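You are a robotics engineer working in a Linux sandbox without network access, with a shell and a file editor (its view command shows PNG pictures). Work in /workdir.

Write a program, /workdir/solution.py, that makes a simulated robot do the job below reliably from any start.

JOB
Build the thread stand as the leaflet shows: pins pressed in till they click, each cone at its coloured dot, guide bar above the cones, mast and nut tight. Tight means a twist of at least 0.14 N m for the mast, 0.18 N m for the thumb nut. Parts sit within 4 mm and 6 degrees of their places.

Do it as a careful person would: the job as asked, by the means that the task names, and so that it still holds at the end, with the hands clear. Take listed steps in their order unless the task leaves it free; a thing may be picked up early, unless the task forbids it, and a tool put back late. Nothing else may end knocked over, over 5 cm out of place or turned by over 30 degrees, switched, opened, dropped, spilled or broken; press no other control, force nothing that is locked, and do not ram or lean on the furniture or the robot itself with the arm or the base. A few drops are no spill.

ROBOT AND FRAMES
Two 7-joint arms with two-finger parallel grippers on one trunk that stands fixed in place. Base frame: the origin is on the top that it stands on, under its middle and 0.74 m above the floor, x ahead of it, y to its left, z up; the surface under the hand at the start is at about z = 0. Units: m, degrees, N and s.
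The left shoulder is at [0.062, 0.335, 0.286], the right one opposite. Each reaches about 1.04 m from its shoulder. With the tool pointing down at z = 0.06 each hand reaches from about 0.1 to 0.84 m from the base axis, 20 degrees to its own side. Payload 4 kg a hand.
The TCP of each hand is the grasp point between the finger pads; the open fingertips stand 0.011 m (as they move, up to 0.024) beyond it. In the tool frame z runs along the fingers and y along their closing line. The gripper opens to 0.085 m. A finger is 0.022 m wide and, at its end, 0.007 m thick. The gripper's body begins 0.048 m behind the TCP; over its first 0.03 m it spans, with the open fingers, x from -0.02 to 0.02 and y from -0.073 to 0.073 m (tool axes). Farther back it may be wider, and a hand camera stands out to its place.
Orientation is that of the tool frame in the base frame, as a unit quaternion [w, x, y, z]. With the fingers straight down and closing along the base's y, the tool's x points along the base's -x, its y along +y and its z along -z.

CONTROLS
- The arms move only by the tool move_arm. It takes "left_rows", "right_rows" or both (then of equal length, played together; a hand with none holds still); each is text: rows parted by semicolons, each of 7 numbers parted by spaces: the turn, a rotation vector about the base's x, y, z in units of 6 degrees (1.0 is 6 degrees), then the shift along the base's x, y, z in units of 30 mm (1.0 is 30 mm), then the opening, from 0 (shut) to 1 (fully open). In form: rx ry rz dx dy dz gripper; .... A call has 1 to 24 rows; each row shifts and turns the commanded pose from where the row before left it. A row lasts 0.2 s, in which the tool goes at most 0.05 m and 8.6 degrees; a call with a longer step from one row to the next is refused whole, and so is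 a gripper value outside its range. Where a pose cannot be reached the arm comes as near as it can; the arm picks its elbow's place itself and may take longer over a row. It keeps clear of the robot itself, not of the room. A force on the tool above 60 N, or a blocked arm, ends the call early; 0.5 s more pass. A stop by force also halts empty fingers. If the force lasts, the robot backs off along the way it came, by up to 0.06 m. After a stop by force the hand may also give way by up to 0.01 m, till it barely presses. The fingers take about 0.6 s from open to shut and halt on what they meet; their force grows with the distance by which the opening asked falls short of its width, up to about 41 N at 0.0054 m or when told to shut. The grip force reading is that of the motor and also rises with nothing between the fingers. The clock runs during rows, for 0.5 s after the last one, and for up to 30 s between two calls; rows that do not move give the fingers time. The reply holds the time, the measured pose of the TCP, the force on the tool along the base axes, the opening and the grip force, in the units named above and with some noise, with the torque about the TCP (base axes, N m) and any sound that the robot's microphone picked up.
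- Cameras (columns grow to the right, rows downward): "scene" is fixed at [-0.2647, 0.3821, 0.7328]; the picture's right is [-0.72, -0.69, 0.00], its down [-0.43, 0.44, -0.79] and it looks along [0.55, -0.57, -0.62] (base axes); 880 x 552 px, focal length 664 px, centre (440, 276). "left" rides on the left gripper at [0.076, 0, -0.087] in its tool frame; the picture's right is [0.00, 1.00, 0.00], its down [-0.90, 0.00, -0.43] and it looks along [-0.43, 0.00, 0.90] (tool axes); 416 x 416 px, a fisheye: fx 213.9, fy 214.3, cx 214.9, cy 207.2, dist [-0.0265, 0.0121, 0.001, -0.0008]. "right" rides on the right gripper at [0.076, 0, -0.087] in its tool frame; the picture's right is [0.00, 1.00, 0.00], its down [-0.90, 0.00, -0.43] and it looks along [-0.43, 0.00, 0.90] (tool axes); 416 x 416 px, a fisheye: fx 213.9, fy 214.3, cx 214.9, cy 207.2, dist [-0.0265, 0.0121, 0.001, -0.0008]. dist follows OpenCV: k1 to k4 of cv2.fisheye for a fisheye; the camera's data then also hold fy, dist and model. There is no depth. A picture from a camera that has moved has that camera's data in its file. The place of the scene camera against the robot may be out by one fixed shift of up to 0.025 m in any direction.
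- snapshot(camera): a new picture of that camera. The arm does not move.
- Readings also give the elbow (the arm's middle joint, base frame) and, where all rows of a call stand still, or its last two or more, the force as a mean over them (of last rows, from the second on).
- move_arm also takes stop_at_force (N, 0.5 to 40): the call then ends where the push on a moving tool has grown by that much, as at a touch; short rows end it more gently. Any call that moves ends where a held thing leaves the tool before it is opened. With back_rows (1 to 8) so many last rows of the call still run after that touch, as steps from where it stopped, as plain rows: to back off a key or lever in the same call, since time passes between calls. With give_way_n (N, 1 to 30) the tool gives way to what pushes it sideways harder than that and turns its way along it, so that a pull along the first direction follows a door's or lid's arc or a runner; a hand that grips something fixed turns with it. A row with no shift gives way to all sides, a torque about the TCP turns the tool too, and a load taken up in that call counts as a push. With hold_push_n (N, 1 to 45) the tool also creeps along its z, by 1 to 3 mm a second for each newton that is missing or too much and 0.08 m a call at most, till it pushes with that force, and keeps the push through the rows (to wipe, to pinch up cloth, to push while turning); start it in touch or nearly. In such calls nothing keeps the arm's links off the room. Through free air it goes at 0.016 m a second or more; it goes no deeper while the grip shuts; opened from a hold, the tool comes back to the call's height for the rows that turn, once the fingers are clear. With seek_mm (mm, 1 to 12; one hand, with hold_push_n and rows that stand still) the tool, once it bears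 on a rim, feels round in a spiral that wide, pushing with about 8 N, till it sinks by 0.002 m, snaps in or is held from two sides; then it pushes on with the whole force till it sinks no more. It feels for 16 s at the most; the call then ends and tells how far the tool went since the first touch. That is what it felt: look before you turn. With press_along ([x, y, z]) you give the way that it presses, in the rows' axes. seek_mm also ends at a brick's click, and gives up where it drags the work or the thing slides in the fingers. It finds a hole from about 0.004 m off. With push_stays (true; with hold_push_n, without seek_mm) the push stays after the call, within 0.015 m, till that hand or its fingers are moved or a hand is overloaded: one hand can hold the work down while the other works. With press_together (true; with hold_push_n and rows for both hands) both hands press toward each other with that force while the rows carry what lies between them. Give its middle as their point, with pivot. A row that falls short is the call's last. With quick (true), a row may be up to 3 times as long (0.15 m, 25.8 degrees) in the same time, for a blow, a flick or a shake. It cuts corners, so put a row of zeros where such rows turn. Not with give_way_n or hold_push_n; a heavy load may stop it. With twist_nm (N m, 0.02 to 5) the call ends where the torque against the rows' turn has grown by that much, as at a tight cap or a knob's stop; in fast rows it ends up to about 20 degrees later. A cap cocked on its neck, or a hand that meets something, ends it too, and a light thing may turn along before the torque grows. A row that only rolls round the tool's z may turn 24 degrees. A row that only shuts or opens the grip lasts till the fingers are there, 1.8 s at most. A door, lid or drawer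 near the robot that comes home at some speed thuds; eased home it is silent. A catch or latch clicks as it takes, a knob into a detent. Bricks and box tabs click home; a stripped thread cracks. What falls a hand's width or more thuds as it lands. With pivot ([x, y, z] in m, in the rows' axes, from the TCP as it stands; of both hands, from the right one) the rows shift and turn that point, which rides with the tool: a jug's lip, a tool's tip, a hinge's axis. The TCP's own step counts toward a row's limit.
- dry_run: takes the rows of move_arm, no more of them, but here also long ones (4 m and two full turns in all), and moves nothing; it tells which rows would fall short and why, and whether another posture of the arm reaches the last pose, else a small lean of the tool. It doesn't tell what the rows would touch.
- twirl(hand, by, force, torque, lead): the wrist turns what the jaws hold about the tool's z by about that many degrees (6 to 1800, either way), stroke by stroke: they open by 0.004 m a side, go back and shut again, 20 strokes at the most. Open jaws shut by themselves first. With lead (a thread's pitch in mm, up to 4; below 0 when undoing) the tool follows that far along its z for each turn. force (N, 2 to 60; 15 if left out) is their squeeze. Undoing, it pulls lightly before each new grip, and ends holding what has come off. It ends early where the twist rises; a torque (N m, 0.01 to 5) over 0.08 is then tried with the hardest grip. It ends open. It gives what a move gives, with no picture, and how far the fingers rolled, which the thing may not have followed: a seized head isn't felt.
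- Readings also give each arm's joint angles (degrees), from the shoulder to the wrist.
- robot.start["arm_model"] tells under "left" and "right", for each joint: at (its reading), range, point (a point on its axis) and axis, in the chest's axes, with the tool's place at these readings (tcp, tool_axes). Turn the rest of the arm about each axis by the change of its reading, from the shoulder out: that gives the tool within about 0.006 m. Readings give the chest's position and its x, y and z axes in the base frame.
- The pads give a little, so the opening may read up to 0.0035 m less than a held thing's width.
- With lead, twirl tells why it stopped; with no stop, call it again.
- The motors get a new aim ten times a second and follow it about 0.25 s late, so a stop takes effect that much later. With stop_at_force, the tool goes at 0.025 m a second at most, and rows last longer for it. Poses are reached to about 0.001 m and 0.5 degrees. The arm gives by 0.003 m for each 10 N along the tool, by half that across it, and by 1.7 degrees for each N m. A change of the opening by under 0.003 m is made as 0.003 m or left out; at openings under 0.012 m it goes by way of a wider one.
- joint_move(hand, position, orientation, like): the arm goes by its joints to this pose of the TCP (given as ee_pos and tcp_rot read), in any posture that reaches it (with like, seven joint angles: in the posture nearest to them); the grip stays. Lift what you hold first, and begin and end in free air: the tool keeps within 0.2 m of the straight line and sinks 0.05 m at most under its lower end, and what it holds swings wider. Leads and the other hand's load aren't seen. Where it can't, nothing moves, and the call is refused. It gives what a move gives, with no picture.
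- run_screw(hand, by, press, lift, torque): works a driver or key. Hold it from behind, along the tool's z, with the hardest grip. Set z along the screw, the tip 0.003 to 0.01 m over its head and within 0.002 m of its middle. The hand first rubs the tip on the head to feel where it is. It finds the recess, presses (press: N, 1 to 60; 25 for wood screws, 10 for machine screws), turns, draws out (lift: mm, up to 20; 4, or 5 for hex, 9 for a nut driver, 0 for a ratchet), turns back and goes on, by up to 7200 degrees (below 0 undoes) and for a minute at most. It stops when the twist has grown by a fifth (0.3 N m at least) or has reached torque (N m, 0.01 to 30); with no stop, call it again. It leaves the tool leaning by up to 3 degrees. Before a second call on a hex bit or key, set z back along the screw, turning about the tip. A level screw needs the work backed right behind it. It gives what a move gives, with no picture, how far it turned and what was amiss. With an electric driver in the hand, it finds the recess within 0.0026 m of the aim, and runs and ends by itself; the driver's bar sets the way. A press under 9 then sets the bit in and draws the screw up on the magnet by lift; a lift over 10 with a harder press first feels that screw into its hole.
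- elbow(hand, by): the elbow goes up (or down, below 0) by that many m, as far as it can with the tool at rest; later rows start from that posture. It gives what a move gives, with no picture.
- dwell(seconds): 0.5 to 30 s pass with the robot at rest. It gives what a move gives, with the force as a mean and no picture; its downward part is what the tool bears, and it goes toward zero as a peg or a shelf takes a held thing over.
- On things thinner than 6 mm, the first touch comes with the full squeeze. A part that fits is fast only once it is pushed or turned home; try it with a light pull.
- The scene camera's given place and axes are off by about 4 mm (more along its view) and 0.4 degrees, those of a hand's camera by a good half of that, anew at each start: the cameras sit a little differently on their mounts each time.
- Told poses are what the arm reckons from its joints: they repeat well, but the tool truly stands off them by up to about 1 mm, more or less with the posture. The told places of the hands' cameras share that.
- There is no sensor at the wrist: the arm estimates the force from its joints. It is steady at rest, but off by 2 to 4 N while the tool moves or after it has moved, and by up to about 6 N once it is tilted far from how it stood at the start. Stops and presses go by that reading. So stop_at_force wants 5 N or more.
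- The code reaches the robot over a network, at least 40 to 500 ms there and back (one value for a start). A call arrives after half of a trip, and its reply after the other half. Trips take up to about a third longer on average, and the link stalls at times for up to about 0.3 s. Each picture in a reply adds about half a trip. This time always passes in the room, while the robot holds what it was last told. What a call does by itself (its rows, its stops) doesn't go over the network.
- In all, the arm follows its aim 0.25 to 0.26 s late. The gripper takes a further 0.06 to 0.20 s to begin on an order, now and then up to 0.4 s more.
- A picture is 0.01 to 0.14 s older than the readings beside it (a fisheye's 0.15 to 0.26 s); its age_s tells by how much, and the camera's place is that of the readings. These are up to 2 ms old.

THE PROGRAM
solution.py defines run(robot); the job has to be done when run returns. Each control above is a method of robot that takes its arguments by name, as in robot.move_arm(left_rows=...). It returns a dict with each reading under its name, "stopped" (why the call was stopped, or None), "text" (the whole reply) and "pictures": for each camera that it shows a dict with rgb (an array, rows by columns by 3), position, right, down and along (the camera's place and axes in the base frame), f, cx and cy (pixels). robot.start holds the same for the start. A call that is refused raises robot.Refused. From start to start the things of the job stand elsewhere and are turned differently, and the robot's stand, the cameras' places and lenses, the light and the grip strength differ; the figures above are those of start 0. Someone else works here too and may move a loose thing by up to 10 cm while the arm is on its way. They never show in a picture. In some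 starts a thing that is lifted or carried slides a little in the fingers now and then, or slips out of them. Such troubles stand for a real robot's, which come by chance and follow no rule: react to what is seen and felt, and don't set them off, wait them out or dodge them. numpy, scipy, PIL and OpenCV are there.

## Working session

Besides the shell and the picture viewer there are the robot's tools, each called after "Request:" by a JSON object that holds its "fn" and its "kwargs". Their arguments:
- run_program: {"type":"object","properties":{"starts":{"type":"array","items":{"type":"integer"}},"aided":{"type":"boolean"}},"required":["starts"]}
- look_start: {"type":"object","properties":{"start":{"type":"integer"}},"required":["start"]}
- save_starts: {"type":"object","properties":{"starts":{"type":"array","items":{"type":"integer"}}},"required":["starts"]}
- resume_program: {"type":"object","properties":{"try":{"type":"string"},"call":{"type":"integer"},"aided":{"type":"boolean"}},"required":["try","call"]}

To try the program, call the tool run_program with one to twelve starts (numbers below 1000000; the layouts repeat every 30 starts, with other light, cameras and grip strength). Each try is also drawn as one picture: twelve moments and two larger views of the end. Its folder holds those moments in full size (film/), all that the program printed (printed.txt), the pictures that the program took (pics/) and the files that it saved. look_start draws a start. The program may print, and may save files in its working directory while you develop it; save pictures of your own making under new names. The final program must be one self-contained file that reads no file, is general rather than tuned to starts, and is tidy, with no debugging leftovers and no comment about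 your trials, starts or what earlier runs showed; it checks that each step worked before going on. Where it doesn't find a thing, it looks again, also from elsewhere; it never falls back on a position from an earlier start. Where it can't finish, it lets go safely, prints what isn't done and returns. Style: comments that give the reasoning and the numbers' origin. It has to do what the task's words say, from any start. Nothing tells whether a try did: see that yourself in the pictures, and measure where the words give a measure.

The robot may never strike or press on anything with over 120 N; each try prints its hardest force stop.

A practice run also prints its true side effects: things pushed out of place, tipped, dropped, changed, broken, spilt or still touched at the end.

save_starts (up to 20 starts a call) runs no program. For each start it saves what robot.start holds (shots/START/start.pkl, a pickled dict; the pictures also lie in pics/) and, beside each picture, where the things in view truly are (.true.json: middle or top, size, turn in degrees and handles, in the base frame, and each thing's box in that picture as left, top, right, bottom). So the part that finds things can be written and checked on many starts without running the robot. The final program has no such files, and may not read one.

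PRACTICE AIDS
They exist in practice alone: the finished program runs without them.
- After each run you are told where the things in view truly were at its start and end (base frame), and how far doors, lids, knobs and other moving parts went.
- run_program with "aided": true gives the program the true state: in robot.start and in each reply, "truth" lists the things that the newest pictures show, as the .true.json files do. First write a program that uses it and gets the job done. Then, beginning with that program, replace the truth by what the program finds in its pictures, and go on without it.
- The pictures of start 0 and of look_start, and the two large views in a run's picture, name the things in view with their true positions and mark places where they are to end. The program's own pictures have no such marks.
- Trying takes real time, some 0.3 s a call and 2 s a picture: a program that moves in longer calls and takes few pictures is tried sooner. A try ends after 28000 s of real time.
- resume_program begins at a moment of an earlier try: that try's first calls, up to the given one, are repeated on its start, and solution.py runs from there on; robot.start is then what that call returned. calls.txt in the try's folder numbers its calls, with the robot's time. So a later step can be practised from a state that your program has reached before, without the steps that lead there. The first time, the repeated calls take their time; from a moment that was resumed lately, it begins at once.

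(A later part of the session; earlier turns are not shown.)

```bash
cd /workdir && cat src/f_plan.py; grep -n "swing(" src/*.py
```

```text
# ---------------------------------------------------------------- planning

YAWS = np.arange(0, 360, 6.0)
SWIVELS = np.array([0, -15, 15, -30, 30, -50, 50.0])
TRAVEL_HEIGHT = 0.22      # fingertips and loads travel above the finished stand's 0.194 m
FINGER_ROOM = 0.005       # between each open finger and its part; more would meet the mast
FINGER_ROOMS = ((FINGER_ROOM, 0), (0.0025, 80))      # with their costs: less will do in a tight place
LOOK_HEIGHT = 0.06        # from this far above its pin, a held cone no longer hides the pin's top
PIN_SLIDE = 0.008         # a pin may slide this far in the fingers while it is pressed
TABLE = box([0.3, 0, -0.5], (2, 2, 0.5))


@dataclass
class Room:
    """Obstacles: those whose place is known, and those that are placed on the safe side."""
    firm: list
    vague: list


@dataclass(eq=False)
class Grip:
    """A way to pick a part up."""
    held: Part           # the part in the tool's frame
    lean: float          # of the tool
    yaws: np.ndarray     # that the tool may have
    width: float
    opening: float
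    cost: float
    play: float = 0.004      # between its width and the fingers' reading: the pads give by 3.5 mm

    @property
    def open_hand(self):
        return hand_balls(self.opening, self.width)


def in_hand(part, width, lean, tilt, point, depth):
    """A tilted part in the frame of a leaning tool.

    The part's given point lies on the pads' middle line, depth above the fingertips' lower corners.
    """
    to_tips = (depth - FINGER_HALF_WIDTH * abs(np.sin(np.radians(lean)))) / np.cos(np.radians(lean))
    frame = tool_frame(0, lean - tilt).T
    return Part(part.kind, (fingertip(width) - to_tips) * UP - frame @ point, frame, part.colour)


def upright_lean(held):
    """The tool's lean at which the part that it holds is upright."""
    return np.degrees(np.arctan2(held.frame[0, 2], -held.frame[2, 2]))


def lowest_tip(width, tool):
    """The height of the fingertips' lower corners above the TCP."""
    return fingertip(width) * tool[2, 2] - FINGER_HALF_WIDTH * abs(tool[2, 0])


def headroom(held, tool):
    """How far the hand rises from its grip till the fingertips are above the part."""
    return held.carried(0, tool).span[1] - lowest_tip(held.kind.width, tool) + 0.004


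def standing_grips(part, leans):
    """The best first. The bar may also be held off its middle, where that is hemmed in."""
    kind = part.kind
    offsets = (0, 0.026, -0.026, 0.06, -0.06, 0.09, -0.09, 0.12, -0.12) if kind is BAR else (0,)
    yaws = part.yaw + np.array([0, 180]) if kind is BAR else YAWS
    for (room, cost), offset, (rank, lean) in itertools.product(FINGER_ROOMS, offsets, enumerate(leans)):
        held = in_hand(part, kind.width, lean, 0, [offset, 0, kind.mid], kind.mid - kind.low)
        yield Grip(held, lean, yaws, kind.width, kind.width + 2 * room,
                   cost + rank * (16 if kind in STEEL else 6) + 800 * abs(offset))


def fallen_grips(part):
    """Across the axis, with the tool leaning along it; the camera may be on either side."""
    # Either end of a pin can be its top.
    poses = [part] + [part.posed(part.middle, 180 - part.tilt, part.yaw + 180)] * (part.kind is PIN)
    for pose, (room, cost), (rank, hold), lean, side in itertools.product(
            poses, FINGER_ROOMS, enumerate(part.kind.holds), range(-40, 61, 10), (1, -1)):
        width = 2 * next(radius for radius, _, high in part.kind.body if hold <= high)
        yaws = YAWS if pose.tilt > 170 else np.array([pose.yaw + 90 - 90 * side])
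        balls = hand_balls(width)
        # The fingertips stop 2 mm above what it lies on, or 1 mm for the thin pin. To stay above
        # something low beside it, 4 mm of pad beyond its axis will also do.
        deep = np.clip(pose.at(hold * UP)[2] - pose.span[0] - 0.002, 0.003, 0.014)
        corner = FINGER_HALF_WIDTH * abs(np.sin(np.radians(lean)))
        if pose.tilt > 170 and deep < corner:      # the pads would end short of its middle, and squeeze it out
            continue
        for depth in {deep, min(deep, 0.004 + corner)}:
            held = in_hand(pose, width, lean, side * pose.tilt, hold * UP, depth)
            if clearance(balls[:, :3], balls[:, 3], held.solids()) > -0.0035:      # only the pads meet the part
                yield Grip(held, lean, yaws, width, width + 2 * room,
                           cost + 10 * rank + 0.3 * abs(lean) + 60 * (depth < deep))


def rough_grips(part):
    """From any side, for a short part that has rolled against something. The pads may turn it as they close."""
    for side, lean, aside in itertools.product(range(0, 360, 15), range(-40, 61, 20), (0, 0.006, -0.006)):
        to_tool = tool_frame(part.yaw + side, lean).T
        centred = part.carried(-to_tool @ part.middle, to_tool)
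        width = 2 * np.abs(centred.carried(0, turn('x', 90)).span).max()
        between_pads = in_hand(part, width, lean, 0, [aside, 0, 0], 0.01).foot
        yield Grip(centred.carried(between_pads), lean, np.array([part.yaw + side]), width,
                   min(width + 2 * FINGER_ROOM, FULL_OPENING),
                   0.3 * abs(lean) + abs(wrap(side, 90)) + 5000 * abs(aside), play=width - 0.008)


def relay_grips(part):
    """The grips for taking a part to an open spot, each with a lean for setting it down and a cost."""
    for grip in fallen_grips(part) if part.fallen else standing_grips(part, LEANS):
        # At the table the hand has room to lean from -45 to 65 degrees. A turn by 70 is enough
        # for a part to tip onto its foot, and takes a cap that is upside down half the way.
        upright = upright_lean(grip.held)
        turned = np.clip(upright, -45, 65)
        for lean in [grip.lean] + [turned] * int(abs(turned - grip.lean) >= 70 and part.kind not in STEEL):
            yield grip, lean, grip.cost + 3 * abs(lean - upright)
    if part.fallen and part.kind not in STEEL:
        yield from ((grip, grip.lean, grip.cost + 4 * part.tilt) for grip in rough_grips(part))


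def fitting_grips(part):
    """The grips with which the part can go straight to its place."""
    if part.kind in STEEL and part.fallen:
        return [grip for grip in fallen_grips(part) if -52 < upright_lean(grip.held) < 82]
    # The steel parts are too thin to be stood up on the table first. The others are, if they lie or are perched.
    if part.kind not in STEEL and (part.fallen or part.foot[2] > 0.001):
        return []
    return list(standing_grips(part, part.kind.leans))


def crowding(gap, least, enough):
    """A cost that is 0 for a gap that is enough, 100 for the least one, and infinite below that."""
    return np.where(gap < least, np.inf, 100 * np.clip((enough - gap) / (enough - least), 0, 1) ** 2)


def hand_cost(balls, tcps, tools, room):
    centres, radii = placed(balls, tcps, tools), balls[:, 3]
    behind_fingers = balls[:, 2] < -0.03
    return (crowding(clearance(centres, radii, room.firm), 0.0, 0.02)
            + crowding(clearance(centres, radii, room.vague), -0.01, 0.02)
            + crowding((centres[..., 2] - radii)[..., behind_fingers].min(-1), 0.004, 0.014))


def link_gap(hand, joints, balls, room):
    """How far the links stay from the room, and the hand from its own upper arm."""
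    elbow, _, tcp, tool = forward(hand, joints)
    upper = (elbow - shoulder(hand))[..., None, :]
    balls = balls[balls[:, 3] > 0.015]
    offsets = placed(balls, tcp, tool) - shoulder(hand)
    along = np.clip((offsets * upper).sum(-1, keepdims=True) / UPPER_ARM ** 2, 0.2, 1)
    own = (norm(offsets - along * upper) - balls[:, 3] - 0.045).min(-1)
    return np.minimum(own, clearance(*link_balls(hand, joints), [TABLE, *room.firm, *room.vague]))


@dataclass(eq=False)
class Column:
    """A posture in which an arm goes straight down from the top to its work, and up again."""
    hand: str
    top: np.ndarray
    tool: np.ndarray
    joints: np.ndarray
    cost: float


def columns(hand, tcps, tools, rises, balls, room, extra_cost=0.0):
    """All workable columns over these poses of the TCP; rises are the least and the wanted height."""
    least, wanted = rises[0], max(rises)
    heights = np.union1d(np.linspace(0, least, 2 + int(least / 0.025)),
                         np.linspace(least, wanted, 2 + int((wanted - least) / 0.04)))
    path = tcps[:, None] + heights[:, None] * UP
    cost = hand_cost(balls, path, tools[:, None], room)
    extra_cost = np.broadcast_to(extra_cost, len(tcps))
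    workable = np.flatnonzero(cost[:, heights <= least].max(1) + extra_cost < np.inf)
    pose, swivel, flip = (grid.ravel() for grid in np.meshgrid(workable, SWIVELS, [0, 1]))
    joints = inverse(hand, path[pose], tools[pose, None], swivel[:, None], flip[:, None])
    # A jump between neighbouring heights is a joint that would have to pass its end or a singularity.
    jump = np.abs(np.diff(joints, axis=1, prepend=joints[:, :1])).max(-1) > 25
    cost = (cost[pose] + crowding(joint_margin(hand, joints), 3, 20) + crowding(np.abs(joints[..., 5]), 8, 25)
            + np.where(jump, np.inf, 0))
    kept = np.flatnonzero(cost[:, heights <= least].max(1) < np.inf)
    if len(kept):
        cost[kept] += crowding(link_gap(hand, joints[kept], balls, room), 0.0, 0.05)
    # A column costs as much as its worst height, and more the lower it ends.
    cost = np.maximum.accumulate(cost, 1) + np.where(heights < least, np.inf, 500 * (wanted - heights))
    top = cost.argmin(1)
    cost = cost.min(1) + extra_cost[pose] + 0.8 * abs(swivel) + 15 * flip
    return [Column(hand, path[pose[i], top[i]], tools[pose[i]], joints[i, top[i]], cost[i])
            for i in np.flatnonzero(cost < np.inf)]


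def view_columns(hand, place, yaw, room, extra_cost=0.0):
    """Poses that have the camera at this place, with the tool upright and at about this yaw."""
    turned = np.arange(-90, 91, 15)
    tools = tool_frame(yaw + turned)
    return columns(hand, place - tools @ CAMERA_IN_TOOL, tools, (0, 0), hand_balls(FULL_OPENING), room,
                   extra_cost + 0.6 * abs(turned))


def pick_columns(hand, part, grip, room):
    tools = tool_frame(grip.yaws, grip.lean)
    rises = (0.09, TRAVEL_HEIGHT - part.span[0])
    return columns(hand, part.middle - tools @ grip.held.middle, tools, rises, grip.open_hand, room)


def place_columns(hand, target, held, room):
    """The fingers open only at the bottom; on the way up they close again, to pass the mast."""
    kind = target.kind
    tools = tool_frame(target.yaw + (np.array([0, 180]) if kind is BAR else YAWS), upright_lean(held))
    tcps = target.foot - tools @ held.foot - (PIN_SLIDE if kind is PIN else 0) * UP
    opened = tcps[:, None] + np.linspace(0, headroom(held, tools[0]), 3)[:, None] * UP
    open_hand = hand_balls(kind.width + 2 * FINGER_ROOM, kind.width)
    opening_cost = 0.5 * hand_cost(open_hand, opened, tools[:, None], room).max(1)
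    rises = (kind.entry + LOOK_HEIGHT - kind.home, TRAVEL_HEIGHT - kind.home)
    return columns(hand, tcps, tools, rises, hand_balls(kind.width), room, opening_cost)


def rest_columns(hand, grip, lean, spots, room, roll=0.0):
    """Columns that set the held part on the table at one of the spots, with the tool at this lean and roll."""
    tools = np.repeat(turn('z', YAWS[::3]) @ turn('x', roll) @ tool_frame(0, lean), len(spots), 0)
    height = -min(grip.held.carried(0, tools[0]).span[0], lowest_tip(grip.width, tools[0]))
    tcps = (np.resize(spots, (len(tools), 3)) - tools @ grip.held.middle) * LEVEL + height * UP
    load = grip.held.balls()
    hemmed_in = crowding(clearance(placed(load, tcps, tools), load[:, 3], room.firm + room.vague), 0.01, 0.06)
    return columns(hand, tcps, tools, (0.09, TRAVEL_HEIGHT), grip.open_hand, room, hemmed_in)


def nudge_columns(hand, part, room):
    """Columns beyond the ends of a lying pin or mast, each with two shifts: up to that end, and on aslant.

    Turned like a plough, the shut fingers take the end along. Right at a wall they have room only
    square on and off its axis; their friction then moves it out by some 4 mm.
    """
    balls, shifts = hand_balls(0) - [0, 0, 0, 0.003], {}      # the part's own place vouches for the room there
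    for end, side, (aside, plough), length in itertools.product(
            (0, 180), (1, -1), ((0.001, 24), (0.004, 0), (0.008, 0)), (0.045, 0.03)):
        frame = turn('z', part.yaw + end)
        tools = tool_frame(part.yaw - side * plough + np.array([90, 270]))
        tcp = part.middle * LEVEL + frame @ [part.kind.height / 2 + 0.016, side * aside, fingertip(0) + 0.002]
        approach, stroke = -0.008 * frame[:, 0], -length * frame @ turn('z', -24 * side)[:, 0]
        swept = hand_cost(balls, tcp + approach + np.linspace(0, 1, 4)[:, None, None] * stroke, tools, room).max(0)
        cost = swept + 30000 * aside + 4000 * (0.045 - length)
        found = columns(hand, np.array([tcp, tcp]), tools, (0.09, TRAVEL_HEIGHT), balls, room, cost)
        shifts.update(dict.fromkeys(found, (approach, stroke)))
    return shifts


def twirl_columns(hand, target, grip, stroke, room):
    """Upright columns from which the open hand can roll clockwise by stroke degrees."""
    kind, tools = target.kind, tool_frame(YAWS)
    tcps = target.foot - tools @ grip.held.foot
    around = hand_cost(hand_balls(kind.width + 0.012, kind.width), tcps, tools, room)
    swept = np.max([np.roll(around, turned) for turned in range(int(stroke / YAWS[1]) + 3)], 0)
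    found = columns(hand, tcps, tools, (0.05, TRAVEL_HEIGHT - kind.home - kind.low), grip.open_hand, room, swept)
    # Tightening turns the last joint toward its end on the arm's own side: it starts well short of that.
    return [column for column in found if -135 < SIDE[hand] * column.joints[6] < max(-60, 130 - stroke)]


def swing_cost(start, end):
    """The joints move together at about 20 degrees a second: 2 for each second."""
    return 0.1 * np.abs(start - end).max(-1)


def route(hand, start, goal, balls, room, random, detour):
    """Postures on the way to the goal that keep these balls, the hand and its load, clear."""
    def gaps(joints):
        """The least gaps, in all of these postures, to the firm things and to the vague ones."""
        centres = placed(balls, *forward(hand, joints)[2:])
        firm = np.minimum(clearance(centres, balls[:, 3], [TABLE, *room.firm]), link_gap(hand, joints, balls, room))
        return np.array([firm.min(), clearance(centres, balls[:, 3], room.vague).min()])

    def clear(first, last):
        return all(gaps(np.linspace(first, last, 3 + int(np.abs(first - last).max() / 4))) > needed)

    def way_to(via, direct, *others):
        near = sorted(others, key=lambda way: swing_cost(way[-1], via) + 5 * len(way))[:2]
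        return next((way for way in [direct, *near] if clear(way[-1], via)), None)

    # 25 mm covers the error of the arm's model; an end that is tighter than that has to be accepted.
    needed = np.minimum([0.025, 0.01], gaps(np.array([start, goal])) - [0.004, 0.01])
    if not detour and clear(start, goal):
        return []
    # Clear swings spread from both ends, ever wider and partly toward the parked posture, till they meet.
    trees = [[start]], [[goal]]
    for spread in np.linspace(6, 40, 500):
        via = random.dirichlet([1, 1, 0.4]) @ [start, goal, PARKED] + random.normal(0, spread, 7)
        via = np.clip(via, JOINT_LOW[hand] + 8, JOINT_HIGH - 8)
        if all(gaps(via[None]) > needed):
            ways = [way_to(via, *tree) for tree in trees]
            if all(ways):
                return [*ways[0][1:], via, *ways[1][:0:-1]]
            for tree, way in zip(trees, ways):
                tree += [[*way, via]] if way else []
    raise NoWay(f'the {hand} arm finds no clear way')
src/e_arm.py:136:    def swing(self, joints, tcp=None, tool=None, splits=2):
src/e_arm.py:148:            self.swing((self.joints + joints) / 2, splits=splits - 1)
src/e_arm.py:149:            self.swing(joints, tcp, tool, splits - 1)
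src/g_place.py:80:                    arm.swing(via)
src/g_place.py:81:                return arm.swing(joints, tcp, tool)
src/g_place.py:177:                    arm.swing(column.joints, tcp, column.tool)
src/h_job.py:431:            arm.swing(posture, start, tool)
src/x_elbow.py:3:    q=PARKED.copy(); q[6]=L.joints[6]; L.swing(q)
src/x_elbow.py:12:            R.swing(inverse('right',p,T),p,T); out=[J()]; t=clock()
src/x_elbow.py:19:        R.swing(inverse('right',p,T),p,T); R.go([m[0],m[1],.16]); a=J(); t=clock()
src/x_survey.py:13:        q=PARKED.copy(); q[6]=np.clip(a.joints[6],-160,160); a.swing(q)
src/x_survey.py:17:        a.swing(q,p,T); robot.tag=tag; a.look()
src/x_survey.py:21:        a.swing(q,p+UP*(.3-z),T) if False else None
src/x_survey.py:23:        a.swing(q,p2,T); a.go(p); robot.tag=tag; a.look(); return True
src/x_survey.py:31:        T=tool_frame(yaws[0]); p=np.array([b[0],b[1],.27]); a.swing(inverse(a.name,p,T),p,T)
```

```bash
cd /workdir && cat src/a_head.py src/b_geom.py
```

```text
"""Builds the thread stand in the leaflet's order: mast, pins, seats, cones, caps, bar, nut.

Everything is found with the two hand cameras, which are first calibrated on the base's dots.
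Lengths are in metres, angles in degrees, forces in newtons.
"""
import itertools
import re
from collections import Counter
from contextlib import suppress
from dataclasses import dataclass, field, replace
from functools import cached_property, reduce

import cv2
import numpy as np
from scipy.optimize import least_squares
from scipy.spatial.transform import Rotation

UP = np.array([0.0, 0.0, 1.0])
LEVEL = np.array([1.0, 1.0, 0.0])      # takes the height out of a vector
HANDS = ('left', 'right')


class Trouble(Exception):
    """A step did not work; the caller looks again and retries, or gives up."""

    def __init__(self, reason, lost=None):
        super().__init__(reason)
        self.lost = lost      # a part that is now missing, where it was last known to be


class NoWay(Trouble):
    """An arm has no clear way to its goal; it stands in free air."""
# ---------------------------------------------------------------- geometry

def turn(axis, degrees):
    """Rotation matrices about 'x', 'y' or 'z' for an angle or an array of angles."""
    angle = np.radians(np.asarray(degrees, float))
    i, j = {'x': (1, 2), 'y': (2, 0), 'z': (0, 1)}[axis]
    out = np.zeros(angle.shape + (3, 3)) + np.eye(3)
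    out[..., i, i] = out[..., j, j] = np.cos(angle)
    out[..., j, i] = np.sin(angle)
    out[..., i, j] = -np.sin(angle)
    return out


def wrap(degrees, period=360.0):
    return (degrees + period / 2) % period - period / 2


def norm(vectors):
    return np.linalg.norm(vectors, axis=-1)


def unit(vectors):
    return vectors / np.maximum(norm(vectors), 1e-12)[..., None]


def frame_along(axis):
    """Some frame whose z is the given direction."""
    z = unit(np.asarray(axis, float))
    x = unit(np.cross([0, 1, 0] if abs(z[1]) < 0.9 else [1, 0, 0], z))
    return np.column_stack([x, np.cross(z, x), z])


def tool_frame(yaw, tilt=0.0):
    """Fingers down, camera toward -x; then leant by tilt (camera on top) and turned by yaw."""
    return turn('z', yaw) @ turn('y', tilt) @ np.diag([-1.0, 1.0, -1.0])


@dataclass
class Solid:
    """An obstacle: a box, or a cylinder about its frame's z."""
    centre: np.ndarray
    half: tuple
    frame: np.ndarray
    round: bool = False

    def distance(self, points):
        local = np.abs((points - self.centre) @ self.frame)
        if self.round:
            over = np.stack([np.hypot(local[..., 0], local[..., 1]), local[..., 2]], -1)
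        else:
            over = local
        over = over - self.half
        return norm(np.maximum(over, 0)) + np.minimum(over.max(-1), 0)


def box(centre, half, frame=np.eye(3)):
    return Solid(np.asarray(centre, float), tuple(half), frame)


def rod(start, end, radius):
    start, end = np.asarray(start, float), np.asarray(end, float)
    return Solid((start + end) / 2, (radius, norm(end - start) / 2), frame_along(end - start), True)


def clearance(centres, radii, solids):
    """Least gap between sets of balls (centres: ... x balls x 3) and the solids, up to 0.1 m."""
    gap = np.full(centres.shape[:-2], 0.1)
    low, high = centres.reshape(-1, 3).min(0), centres.reshape(-1, 3).max(0)
    for solid in solids:
        apart = norm(solid.centre - np.clip(solid.centre, low, high))
        if apart < norm(solid.half) + radii.max() + 0.1:
            gap = np.minimum(gap, (solid.distance(centres) - radii).min(-1))
    return gap


# ---------------------------------------------------------------- the robot's shape

# Link lengths and joint ranges as robot.start['arm_model'] gives them. The links' small sideways
# offsets are left out, which costs up to 15 mm: good enough to choose postures and to keep the
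# arm's links clear, while the hand's own clearance is always worked out from its exact pose.
SIDE = {'left': 1, 'right': -1}
UPPER_ARM, FOREARM, WRIST_TO_TCP = 0.4208, 0.3143, 0.3095
JOINT_HIGH = np.array([175, 126, 175, 145, 175, 117, 175.0])
# The left arm is not to turn outward by more than 65 degrees: the wall is only 0.2 m from its shoulder.
JOINT_LOW = {'left': np.array([-65, -126, -175, 2, -175, -117, -175.0]),
             'right': np.array([-175, -126, -175, 2, -175, -117, -175.0])}
FULL_OPENING = 0.085
FINGER_HALF_WIDTH = 0.011


def shoulder(hand):
    return np.array([0.06, 0.33 * SIDE[hand], 0.2858])


def forward(hand, joints):
    """Elbow, wrist, TCP and tool frame for joint angles (... x 7)."""
    q = np.moveaxis(np.asarray(joints, float), -1, 0)
    side = SIDE[hand]
    frame = turn('z', -side * q[0]) @ turn('y', q[1])
    elbow = shoulder(hand) + UPPER_ARM * frame[..., 2]
    frame = frame @ turn('z', side * q[2]) @ turn('y', q[3])
    wrist = elbow + FOREARM * frame[..., 2]
    frame = frame @ turn('z', side * q[4]) @ turn('y', q[5]) @ turn('z', side * q[6] + 180)
    return elbow, wrist, wrist + WRIST_TO_TCP * frame[..., 2], frame


def split_zyz(frame, flip):
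    """Angles a, b, c with frame = Rz(a) Ry(b) Rz(c); flip picks the solution with b < 0."""
    first = np.degrees(np.arctan2(frame[..., 1, 2], frame[..., 0, 2]))
    bend = np.degrees(np.arccos(np.clip(frame[..., 2, 2], -1, 1)))
    last = np.degrees(np.arctan2(frame[..., 2, 1], -frame[..., 2, 0]))
    return wrap(first + 180 * flip), np.where(flip, -bend, bend), wrap(last + 180 * flip)


def inverse(hand, tcp, frame, swivel=0.0, flip=False):
    """Joint angles for TCP poses, with the elbow swung by swivel out of its highest place.

    Beyond reach the elbow comes out straight, which lies outside its range.
    """
    reach = tcp - WRIST_TO_TCP * frame[..., 2] - shoulder(hand)
    length = np.clip(norm(reach), 0.15, UPPER_ARM + FOREARM - 1e-5)[..., None]
    along = unit(reach)
    foot = (UPPER_ARM ** 2 - FOREARM ** 2 + length ** 2) / (2 * length)
    rise = unit(UP - along * along[..., 2:])
    swivel = np.radians(swivel)[..., None]
    rise = np.cos(swivel) * rise + np.sin(swivel) * np.cross(along, rise)
    upper = unit(along * foot + rise * np.sqrt(UPPER_ARM ** 2 - foot ** 2))
    fore = unit(along * length - upper * UPPER_ARM)
    hinge = unit(np.cross(upper, fore))
    first = np.stack([np.cross(hinge, upper), hinge, upper], -1)
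    a1, q2, a3 = split_zyz(first, first[..., 2, 0] > 0)
    q4 = np.degrees(np.arccos(np.clip((upper * fore).sum(-1), -1, 1)))
    rest = np.swapaxes(first @ turn('y', q4), -1, -2) @ frame @ turn('z', 180)
    a5, q6, a7 = split_zyz(rest, flip)
    side = SIDE[hand]
    return np.stack(np.broadcast_arrays(-side * a1, q2, side * a3, q4, side * a5, q6, side * a7), -1)


def joint_margin(hand, joints):
    return np.minimum(joints - JOINT_LOW[hand], JOINT_HIGH - joints).min(-1)


def fingertip(width):
    """How far the fingertips stand beyond the TCP: they swing on links 57 mm long."""
    return np.sqrt(0.05715 ** 2 - (width / 2 - 0.0052) ** 2) - 0.0323


def hand_balls(width, closing_to=None):
    """Balls (x, y, z, radius; tool frame) that cover the gripper, its cameras and the wrist.

    The outline is measured in pictures of the gripper, in mm.
    """
    y, z = 500 * width, 1000 * fingertip(width if closing_to is None else closing_to)
    finger = [(x, y + 3.5, z - 4, 4) for x in (-7.5, 0, 7.5)]
    finger += [(x, y + r - 1, z - back, r) for x in (-5, 5) for back, r in ((14, 6), (25, 7))]
    finger += [(0, y + 11, z - 37, 12), (0, y + 18, z - 51, 14)]
    finger += [(x, 30 + 0.5 * y, -57, 15) for x in (-5, 5)]
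    finger += [(x, 44 + 0.3 * y, -80, 16) for x in (-5, 5)]
    finger += [(0, 13, -68, 21), (-41, 7, -101, 16), (-41, 7, -114, 16), (55, 28, -153, 24)]
    balls = finger + [(x, -side, back, r) for x, side, back, r in finger]
    balls += [(0, 0, -112, 38), (0, 0, -135, 39), (82, 0, -100, 21), (52, 0, -115, 14)]
    balls += [(55, 0, -153, 24)] + [(0, 0, -back, 46) for back in (170, 205, 240, 275)]
    return np.array(balls) / 1000


def placed(balls, tcp, frame):
    """Centres of tool-frame balls at the given poses."""
    return tcp[..., None, :] + balls[:, :3] @ np.swapaxes(frame, -1, -2)


def link_balls(hand, joints):
    """Balls along the forearm and the outer half of the upper arm; 60 mm covers the housings."""
    elbow, wrist = (point[..., None, :] for point in forward(hand, joints)[:2])
    upper = shoulder(hand) + np.linspace(0.45, 1, 5)[:, None] * (elbow - shoulder(hand))
    fore = elbow + np.linspace(0.2, 1, 5)[:, None] * (wrist - elbow)
    return np.concatenate([upper, fore], -2), np.full(10, 0.06)


def arm_solids(hand, joints):
    """An arm as an obstacle for the other one."""
    elbow, wrist, tcp, _ = forward(hand, joints)
    return [rod(shoulder(hand), elbow, 0.07), rod(elbow, wrist, 0.07), rod(wrist, tcp, 0.1)]


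def trunk_solids():
    """The two arms' pedestals and the camera post between them, as the pictures show them."""
    solids = [rod([0, 0, 0], [0, 0, 0.08], 0.052), rod([0, 0, 0], [0, 0, 0.15], 0.035),
              box([-0.01, 0, 0.14], (0.085, 0.03, 0.018)),
              rod([0.01, 0, 0.15], [-0.25, 0, 0.9], 0.03)]
    for hand in HANDS:
        x, y, z = shoulder(hand)
        solids += [rod([x, y, 0], [x, y, z], 0.05), box([x - 0.05, y, 0.04], (0.03, 0.04, 0.04)),
                   rod([x, y, z - 0.05], [x, y, z + 0.06], 0.072)]
    return solids


def trunk_balls():
    """The same, roughly, as balls: for what they hide from a camera."""
    balls = [(0, 0, 0.03, 0.05), (0, 0, 0.08, 0.04)] + [(x, 0, 0.14, 0.028) for x in (-0.06, -0.02, 0.02, 0.05)]
    return balls + [(*shoulder(hand)[:2], z, 0.046) for hand in HANDS for z in np.arange(0.03, 0.32, 0.04)]
```

```bash
cd /workdir && cat src/g_place.py
```

```text
# ---------------------------------------------------------------- the workplace

# Where each camera looks from (x, y, and the tool's yaw), 0.4 m above the table. The far views
# have the steel parts against the wood; the near ones see both sides of the post and the pedestals.
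VIEWPOINTS = {'right': ((0.2, -0.55, 105), (0.42, -0.5, 150), (0.46, -0.24, 180), (0.16, -0.14, 0)),
              'left': ((0.16, 0.14, 0), (0.46, 0.0, 180), (0.46, 0.24, 180), (0.28, 0.38, -120))}
VIEW_HEIGHT = 0.4
LEFT_WALL = box([0, 0.62, 1], (2, 0.1, 1))
FAR_WALL = box([0.79, 0, 1], (0.1, 2, 1))      # on the safe side, till the leaflet shows where it is


class Workplace:
    """What is known about the table, and how the arms get about above it and look at it."""

    def __init__(self, robot):
        self.arms = {hand: Arm(robot, hand) for hand in ('right', 'left')}
        self.base = self.leaflet = self.wood = None
        self.steps, self.done = [], []       # done: the steps whose parts are on the base
        self.loose, self.holders = [], []
        self.doubts = []                     # places where a close look did not bear the survey out
        self.first_survey = None             # its views, and a map of where it had no part of the kit
        self.step = self.lost = None         # the step in hand, and its part where it went missing
        self.surveys = self.attempt = 0
        self.random = np.random.default_rng(0)

    # ------------------------------------------------------------ the room

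    def wanted(self):
        return Counter((step.kind, step.colour) for step in self.steps if step not in self.done)

    def missing(self):
        parts = self.loose + [arm.held for arm in self.arms.values() if arm.held]
        return self.wanted() - Counter((part.kind, part.colour) for part in parts)

    def cover(self):
        """How high something unseen may stand on the table: a cone, or a part that is not accounted for."""
        kinds = [CONE, *(kind for kind, _ in self.missing())] if self.steps else [MAST]
        return max(kind.height for kind in kinds) + 0.012

    def stand(self, but_at=None):
        """The solids of the parts that are on the base, except those at one place."""
        return [solid for step in self.done if step.along != but_at for solid in step.part(self.base).solids()]

    def room(self, hand, picking=None, placing=None):
        """What this hand has to avoid while the other is parked, apart from what it works on."""
        firm = trunk_solids() + arm_solids('left' if hand == 'right' else 'right', PARKED)
        # An arm that reaches round the post to the other side may find no way back.
        vague = [LEFT_WALL, box([-0.53, -0.6 * SIDE[hand], 0], (0.5, 0.5, 0.4))]
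        if not (picking or placing):
            vague.append(box([0.3, 0, 0], (2, 2, self.cover())))
            if self.step and self.attempt:      # a part that was lost may be on its place
                firm += self.step.part(self.base).solids()
        if self.leaflet is None:
            return Room(firm, vague + [FAR_WALL])
        sheet, beyond = furniture(self.leaflet)
        firm += [sheet, *self.holders] + [solid for part in self.loose if part is not picking
                                          for solid in part.solids()]
        firm += self.stand(placing.along) if placing else self.stand() + self.base.solids()
        return Room(firm, vague + beyond)

    def open_spots(self, room):
        """Places on the bare wood before the robot with the most room round them, rather near the base."""
        gap = clearance(MAP[..., None, :] + 0.02 * UP, np.zeros(1), room.firm + room.vague)
        # The table reaches 0.55 m or more to each side of the leaflet; a part that tips over needs 0.12 m.
        inside = (MAP[..., 0] > 0.12) & (abs(MAP - self.leaflet[0])[..., 1] < 0.43)
        bare = ring_share(self.wood, 0, 0.06) ** 4 * inside
        return peaks(gap * bare / (1 + norm(MAP - self.base.middle)), 8, 0.01, 0.08)

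    # ------------------------------------------------------------ moving about

    def swing_to(self, arm, joints, tcp=None, tool=None):
        """Swings by a clear way; if the robot refuses or leaves that one, by another."""
        balls = hand_balls(arm.width)
        if arm.held:
            balls = np.concatenate([balls, arm.held.balls()])
        for detour in (False, True, True):
            vias = route(arm.name, arm.joints, joints, balls, self.room(arm.name), self.random, detour)
            with suppress(arm.robot.Refused, NoWay):
                for via in vias:
                    arm.swing(via)
                return arm.swing(joints, tcp, tool)
        raise NoWay(f'the {arm.name} arm refuses to swing there')

    def park(self, arm):
        if not arm.parked:
            self.swing_to(arm, np.append(PARKED[:6], np.clip(arm.joints[6], -160, 160)))

    def enter(self, column, opening=None):
        """Parks the other arm and brings this one to the column's top."""
        for hand, arm in self.arms.items():
            if hand != column.hand:
                self.park(arm)
        arm = self.arms[column.hand]
        if opening is not None and abs(opening - arm.opening) > 0.002:
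            arm.set_opening(opening)
        arm.ceiling = 0.0
        self.swing_to(arm, column.joints, column.top, column.tool)
        arm.ceiling = column.top[2]
        return arm

    def entry_cost(self, column):
        """After a failure some chance is mixed in, so that the same posture is not tried for ever."""
        arm = self.arms[column.hand]
        return (column.cost + swing_cost(arm.joints, column.joints) + 15 * arm.parked + 60 * arm.camera.poor
                + 30 * min(self.attempt, 3) * self.random.random())

    def enter_best(self, found, opening=None):
        """Enters the best of these columns; if there is no way to it, the best in quite another posture."""
        for _ in range(3):
            if not found:
                break
            best = min(found, key=self.entry_cost)
            with suppress(NoWay):
                return self.enter(best, opening)
            dbg('note noway', best.hand, best.joints.round())  # dev
            found = [column for column in found
                     if column.hand != best.hand or np.abs(column.joints - best.joints)[:6].max() > 20]
        raise NoWay('no arm has room for that')

    # ------------------------------------------------------------ looking

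    def look_from(self, found):
        """A view from one of these columns; none if there is no way there."""
        try:
            return [self.enter_best(found, FULL_OPENING).look()]
        except NoWay:
            return []

    def look_around(self):
        """Views of the whole table, from other places each time."""
        offset = (0.03 if self.surveys else 0) * turn('z', 137.5 * self.surveys)[:, 0]
        self.surveys += 1
        views = []
        for hand, arm in self.arms.items():
            arm.robot.tag = 'survey'  # dev
            own = [view for x, y, yaw in VIEWPOINTS[hand] for view in
                   self.look_from(view_columns(hand, offset + [x, y, VIEW_HEIGHT], yaw, self.room(hand)))]
            if arm.camera.wood is None:
                arm.camera.learn_wood(own)
            views += own
        return views

    def look_closely(self, part):
        """Three views from all round the part, each as low as there is room for."""
        floor, views = max(self.cover(), part.span[1] if part.foot[2] > 0.02 else 0), []
        for yaw in 360 * self.random.random() + np.array([0, 120, 240]):
            self.arms['left'].robot.tag = 'close ' + part.kind.name  # dev
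            place = part.middle * LEVEL - 0.09 * turn('z', yaw)[:, 0] + floor * UP
            views += self.look_from([column for hand in HANDS for height in (0.125, 0.19, 0.28) for column in
                                     view_columns(hand, place + height * UP, yaw, self.room(hand), 600 * height)])
        return views

    def roll_views(self, arm):
        """Two stations above the base, at each of which the camera rolls round the shut fingers.

        Nothing tall stands on the base's middle line yet, and the camera passes above the mast.
        """
        spots = [self.base.at(along) for along in np.linspace(-0.12, 0.12, 9)]
        spot = min(spots, key=lambda spot: abs(norm((spot - shoulder(arm.name))[:2]) - 0.42)
                   + 0.3 * norm(spot - self.base.middle))
        outward = spot - shoulder(arm.name)
        yaws = np.degrees(np.arctan2(outward[1], outward[0])) + np.array([50, 137, 223, 310])
        room = Room(self.room(arm.name).firm, [LEFT_WALL])
        stations = []
        for height in (0.27, 0.14):
            tcp = spot + height * UP
            ends = [columns(arm.name, tcp[None], tool_frame([yaw]), (0, 0), hand_balls(0), room) for yaw in yaws]
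            poses = [min(found, key=lambda column: column.cost) for found in ends if found]
            poses.sort(key=lambda column: column.joints[6] * -np.sign(arm.joints[6]))
            arm.robot.tag = f'cal{height}'  # dev
            stations.append([])
            for column in poses:
                if not stations[0]:
                    self.enter(column, 0)
                else:
                    arm.go(tcp)
                    arm.swing(column.joints, tcp, column.tool)
                stations[-1].append(arm.look())
        arm.withdraw()
        return stations

    # ------------------------------------------------------------ taking stock

    def get_bearings(self):
        """Finds the base, calibrates both cameras on it, reads which colour goes where, and finds the parts."""
        views = self.look_around()
        _quiet[0] = True  # dev
        base = find_base(views)
        if base is None:
            raise Trouble('the base is not in view')
        self.base, close = base, []
        for arm in reversed(self.arms.values()):
            stations = self.roll_views(arm)
            close += itertools.chain(*stations)
            own = [[view] for view in views if view.camera is arm.camera]
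            self.base = calibrate(arm.camera, stations + own, self.base)
        colours = dict(zip(SOCKETS, read_dots(close, self.base)))
        dbg('dots', colours)  # dev
        # The leaflet's order. The inner places come first, while the hand still has room for them.
        self.steps = [Step(MAST), *(Step(kind, along, colours[along] if kind is CONE else '')
                                    for kind in (PIN, SEAT, CONE, CAP) for along in sorted(SOCKETS, key=abs)),
                      Step(BAR), Step(NUT)]
        self.first_survey = None
        self.take_stock(views)
        _quiet[0] = False  # dev

    def resurvey(self):
        views = self.look_around()
        _quiet[0] = True  # dev
        found = find_base(views)
        if found:
            # The search by colour is only good to a few mm, and may take one end for the other.
            turned = wrap(found.yaw - self.base.yaw, 180)
            if norm(found.middle - self.base.middle) + 0.002 * abs(turned) > 0.006:
                self.base = Base(found.middle, self.base.yaw + turned)
        self.track_base(views, 0.006)
        self.take_stock(views)
        _quiet[0] = False  # dev

    def track_base(self, views, span=0.004, solids=()):
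        """Follows the base, which shifts a little as parts go on, and which someone may move."""
        base, score = fit_base(views, self.base, span, [step.part(self.base) for step in self.done], solids)
        dbg('base fit', score, (base.middle - self.base.middle)[:2] * 1000, base.yaw - self.base.yaw)  # dev
        # A retry has just had a survey, which vouches for the base's place: less evidence will then do.
        if score < GRAIN * (0.75 if self.attempt else 1):
            raise Trouble('the base is not where it was')
        self.base = base

    def take_stock(self, views):
        """Finds the leaflet and all parts that are still loose."""
        table = TableMap(views)
        self.leaflet = self.leaflet or find_leaflet(table)
        if self.leaflet is None:
            raise Trouble('the leaflet is not in view')
        self.wood = table.mean(('wood', 'yellow', 'purple'), 0.0)
        trust = clear_of(trunk_solids())
        for place in self.doubts:
            trust[norm(MAP - place * LEVEL) < 0.015] *= 0.7
        known, taken = self.loose, [*self.base.solids(), under_leaflet(self.leaflet)]
        found = find_standing(table, self.wanted(), trust * clear_of(taken),
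                              [solid for solid in self.holders if not solid.round])
        # A part at a new place may have fallen there: only a close look tells how it lies.
        self.loose = [part for part in found if not self.first_survey or part.kind in (BAR, PIN) or any(
            old.kind is part.kind and not old.fallen and norm(old.foot - part.foot) < 0.008 for old in known)]
        self.holders += holders([part for part in self.loose if part.foot[2] > 0
                                 and all(holder.distance(part.foot) > 0.004 for holder in self.holders)])
        # A bar that lies across a holder or the base is perched on it.
        for bar in (part for part in self.loose if part.kind is BAR):
            if clearance(bar.balls()[:, :3], np.zeros(1), self.holders + self.base.solids()) < BAR_HALF[1]:
                bar.foot[2] = 0.002
        # Upright steel hardly shows from afar, and it may stay upright where it lands.
        for part in (self.lost, *known, *found):
            if part and part.kind in (STEEL if part is self.lost else (MAST,)) and self.missing()[part.kind, '']:
                self.inspect(part)
        for kind, colour in self.missing():
            if kind is not BAR:
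                self.search(table, trust, Part(kind, np.zeros(3), colour=colour))
        if not self.first_survey:
            self.first_survey = views, clear_of([solid for part in self.loose for solid in part.solids()], 0.03)
        dbg('loose', [(p.kind.name, p.colour, p.middle[:2].round(4).tolist(), round(p.tilt)) for p in self.loose])  # dev

    def leads(self, table, part):
        """A map of how well each place is worth a close look for this part."""
        scores, on_wood = likeness(table, part, self.leaflet), ring_share(self.wood, 0.04, 0.07)
        if not self.first_survey:
            return scores * on_wood
        # What looked like it from the start is something else; and it has probably not gone far.
        views, bare = self.first_survey
        before = cv2.dilate(likeness(TableMap(views), part, self.leaflet),
                            shape(lambda x, y: np.hypot(x, y) <= 0.016, 0.016))
        near = np.exp(-(norm(MAP - self.lost.middle * LEVEL) / 0.25) ** 2) if self.lost else 1
        return (scores - before * bare) * (0.4 + 0.6 * on_wood) * (0.5 + 0.5 * near)

    def search(self, table, trust, part):
        """Inspects the likeliest places, one after the other, till no such part is missing."""
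        key = part.kind, part.colour
        scores = self.leads(table, part) * trust
        for _ in range(self.missing()[key] + 2):
            scores *= clear_of([solid for other in self.loose for solid in other.solids()], 0.002)
            for place in peaks(scores, min(1, self.missing()[key]), 0.06):
                scores[norm(MAP - place) < 0.015 + part.kind.height / 4] = 0
                self.inspect(part.resting(place, 0, 0))

    def inspect(self, part):
        """Looks closely at where a part may be. If it is there, it joins the loose ones as it lies."""
        views = self.look_closely(part.resting(part.middle, 0, 0))
        if len(views) < 2:
            return
        others = self.loose + [step.part(self.base) for step in self.steps if step in self.done or step is self.step]
        paints = {view: paint_beside(view, part, others, self.leaflet) for view in views}
        score, seen = fit_pose(paints, part)
        # The search may have caught only one end of it, or have taken the mast's foot for its head.
        again = seen.carried(-0.035 * (part.kind is MAST) * seen.frame[:, 2] * LEVEL)
        if norm((again.middle - part.middle)[:2]) > 0.012:
            score, seen = max((score, seen), fit_pose(paints, again), key=lambda fit: fit[0])
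        dbg('note inspect', part.kind.name, score, seen.middle, round(seen.tilt), round(seen.yaw))  # dev
        # A sharp, fully painted outline would score 1. Blur halves that, and half of the part may be hidden.
        if score > 0.27 and all(norm(seen.middle - other.middle) > 0.012 for other in others):
            self.loose.append(seen)
```

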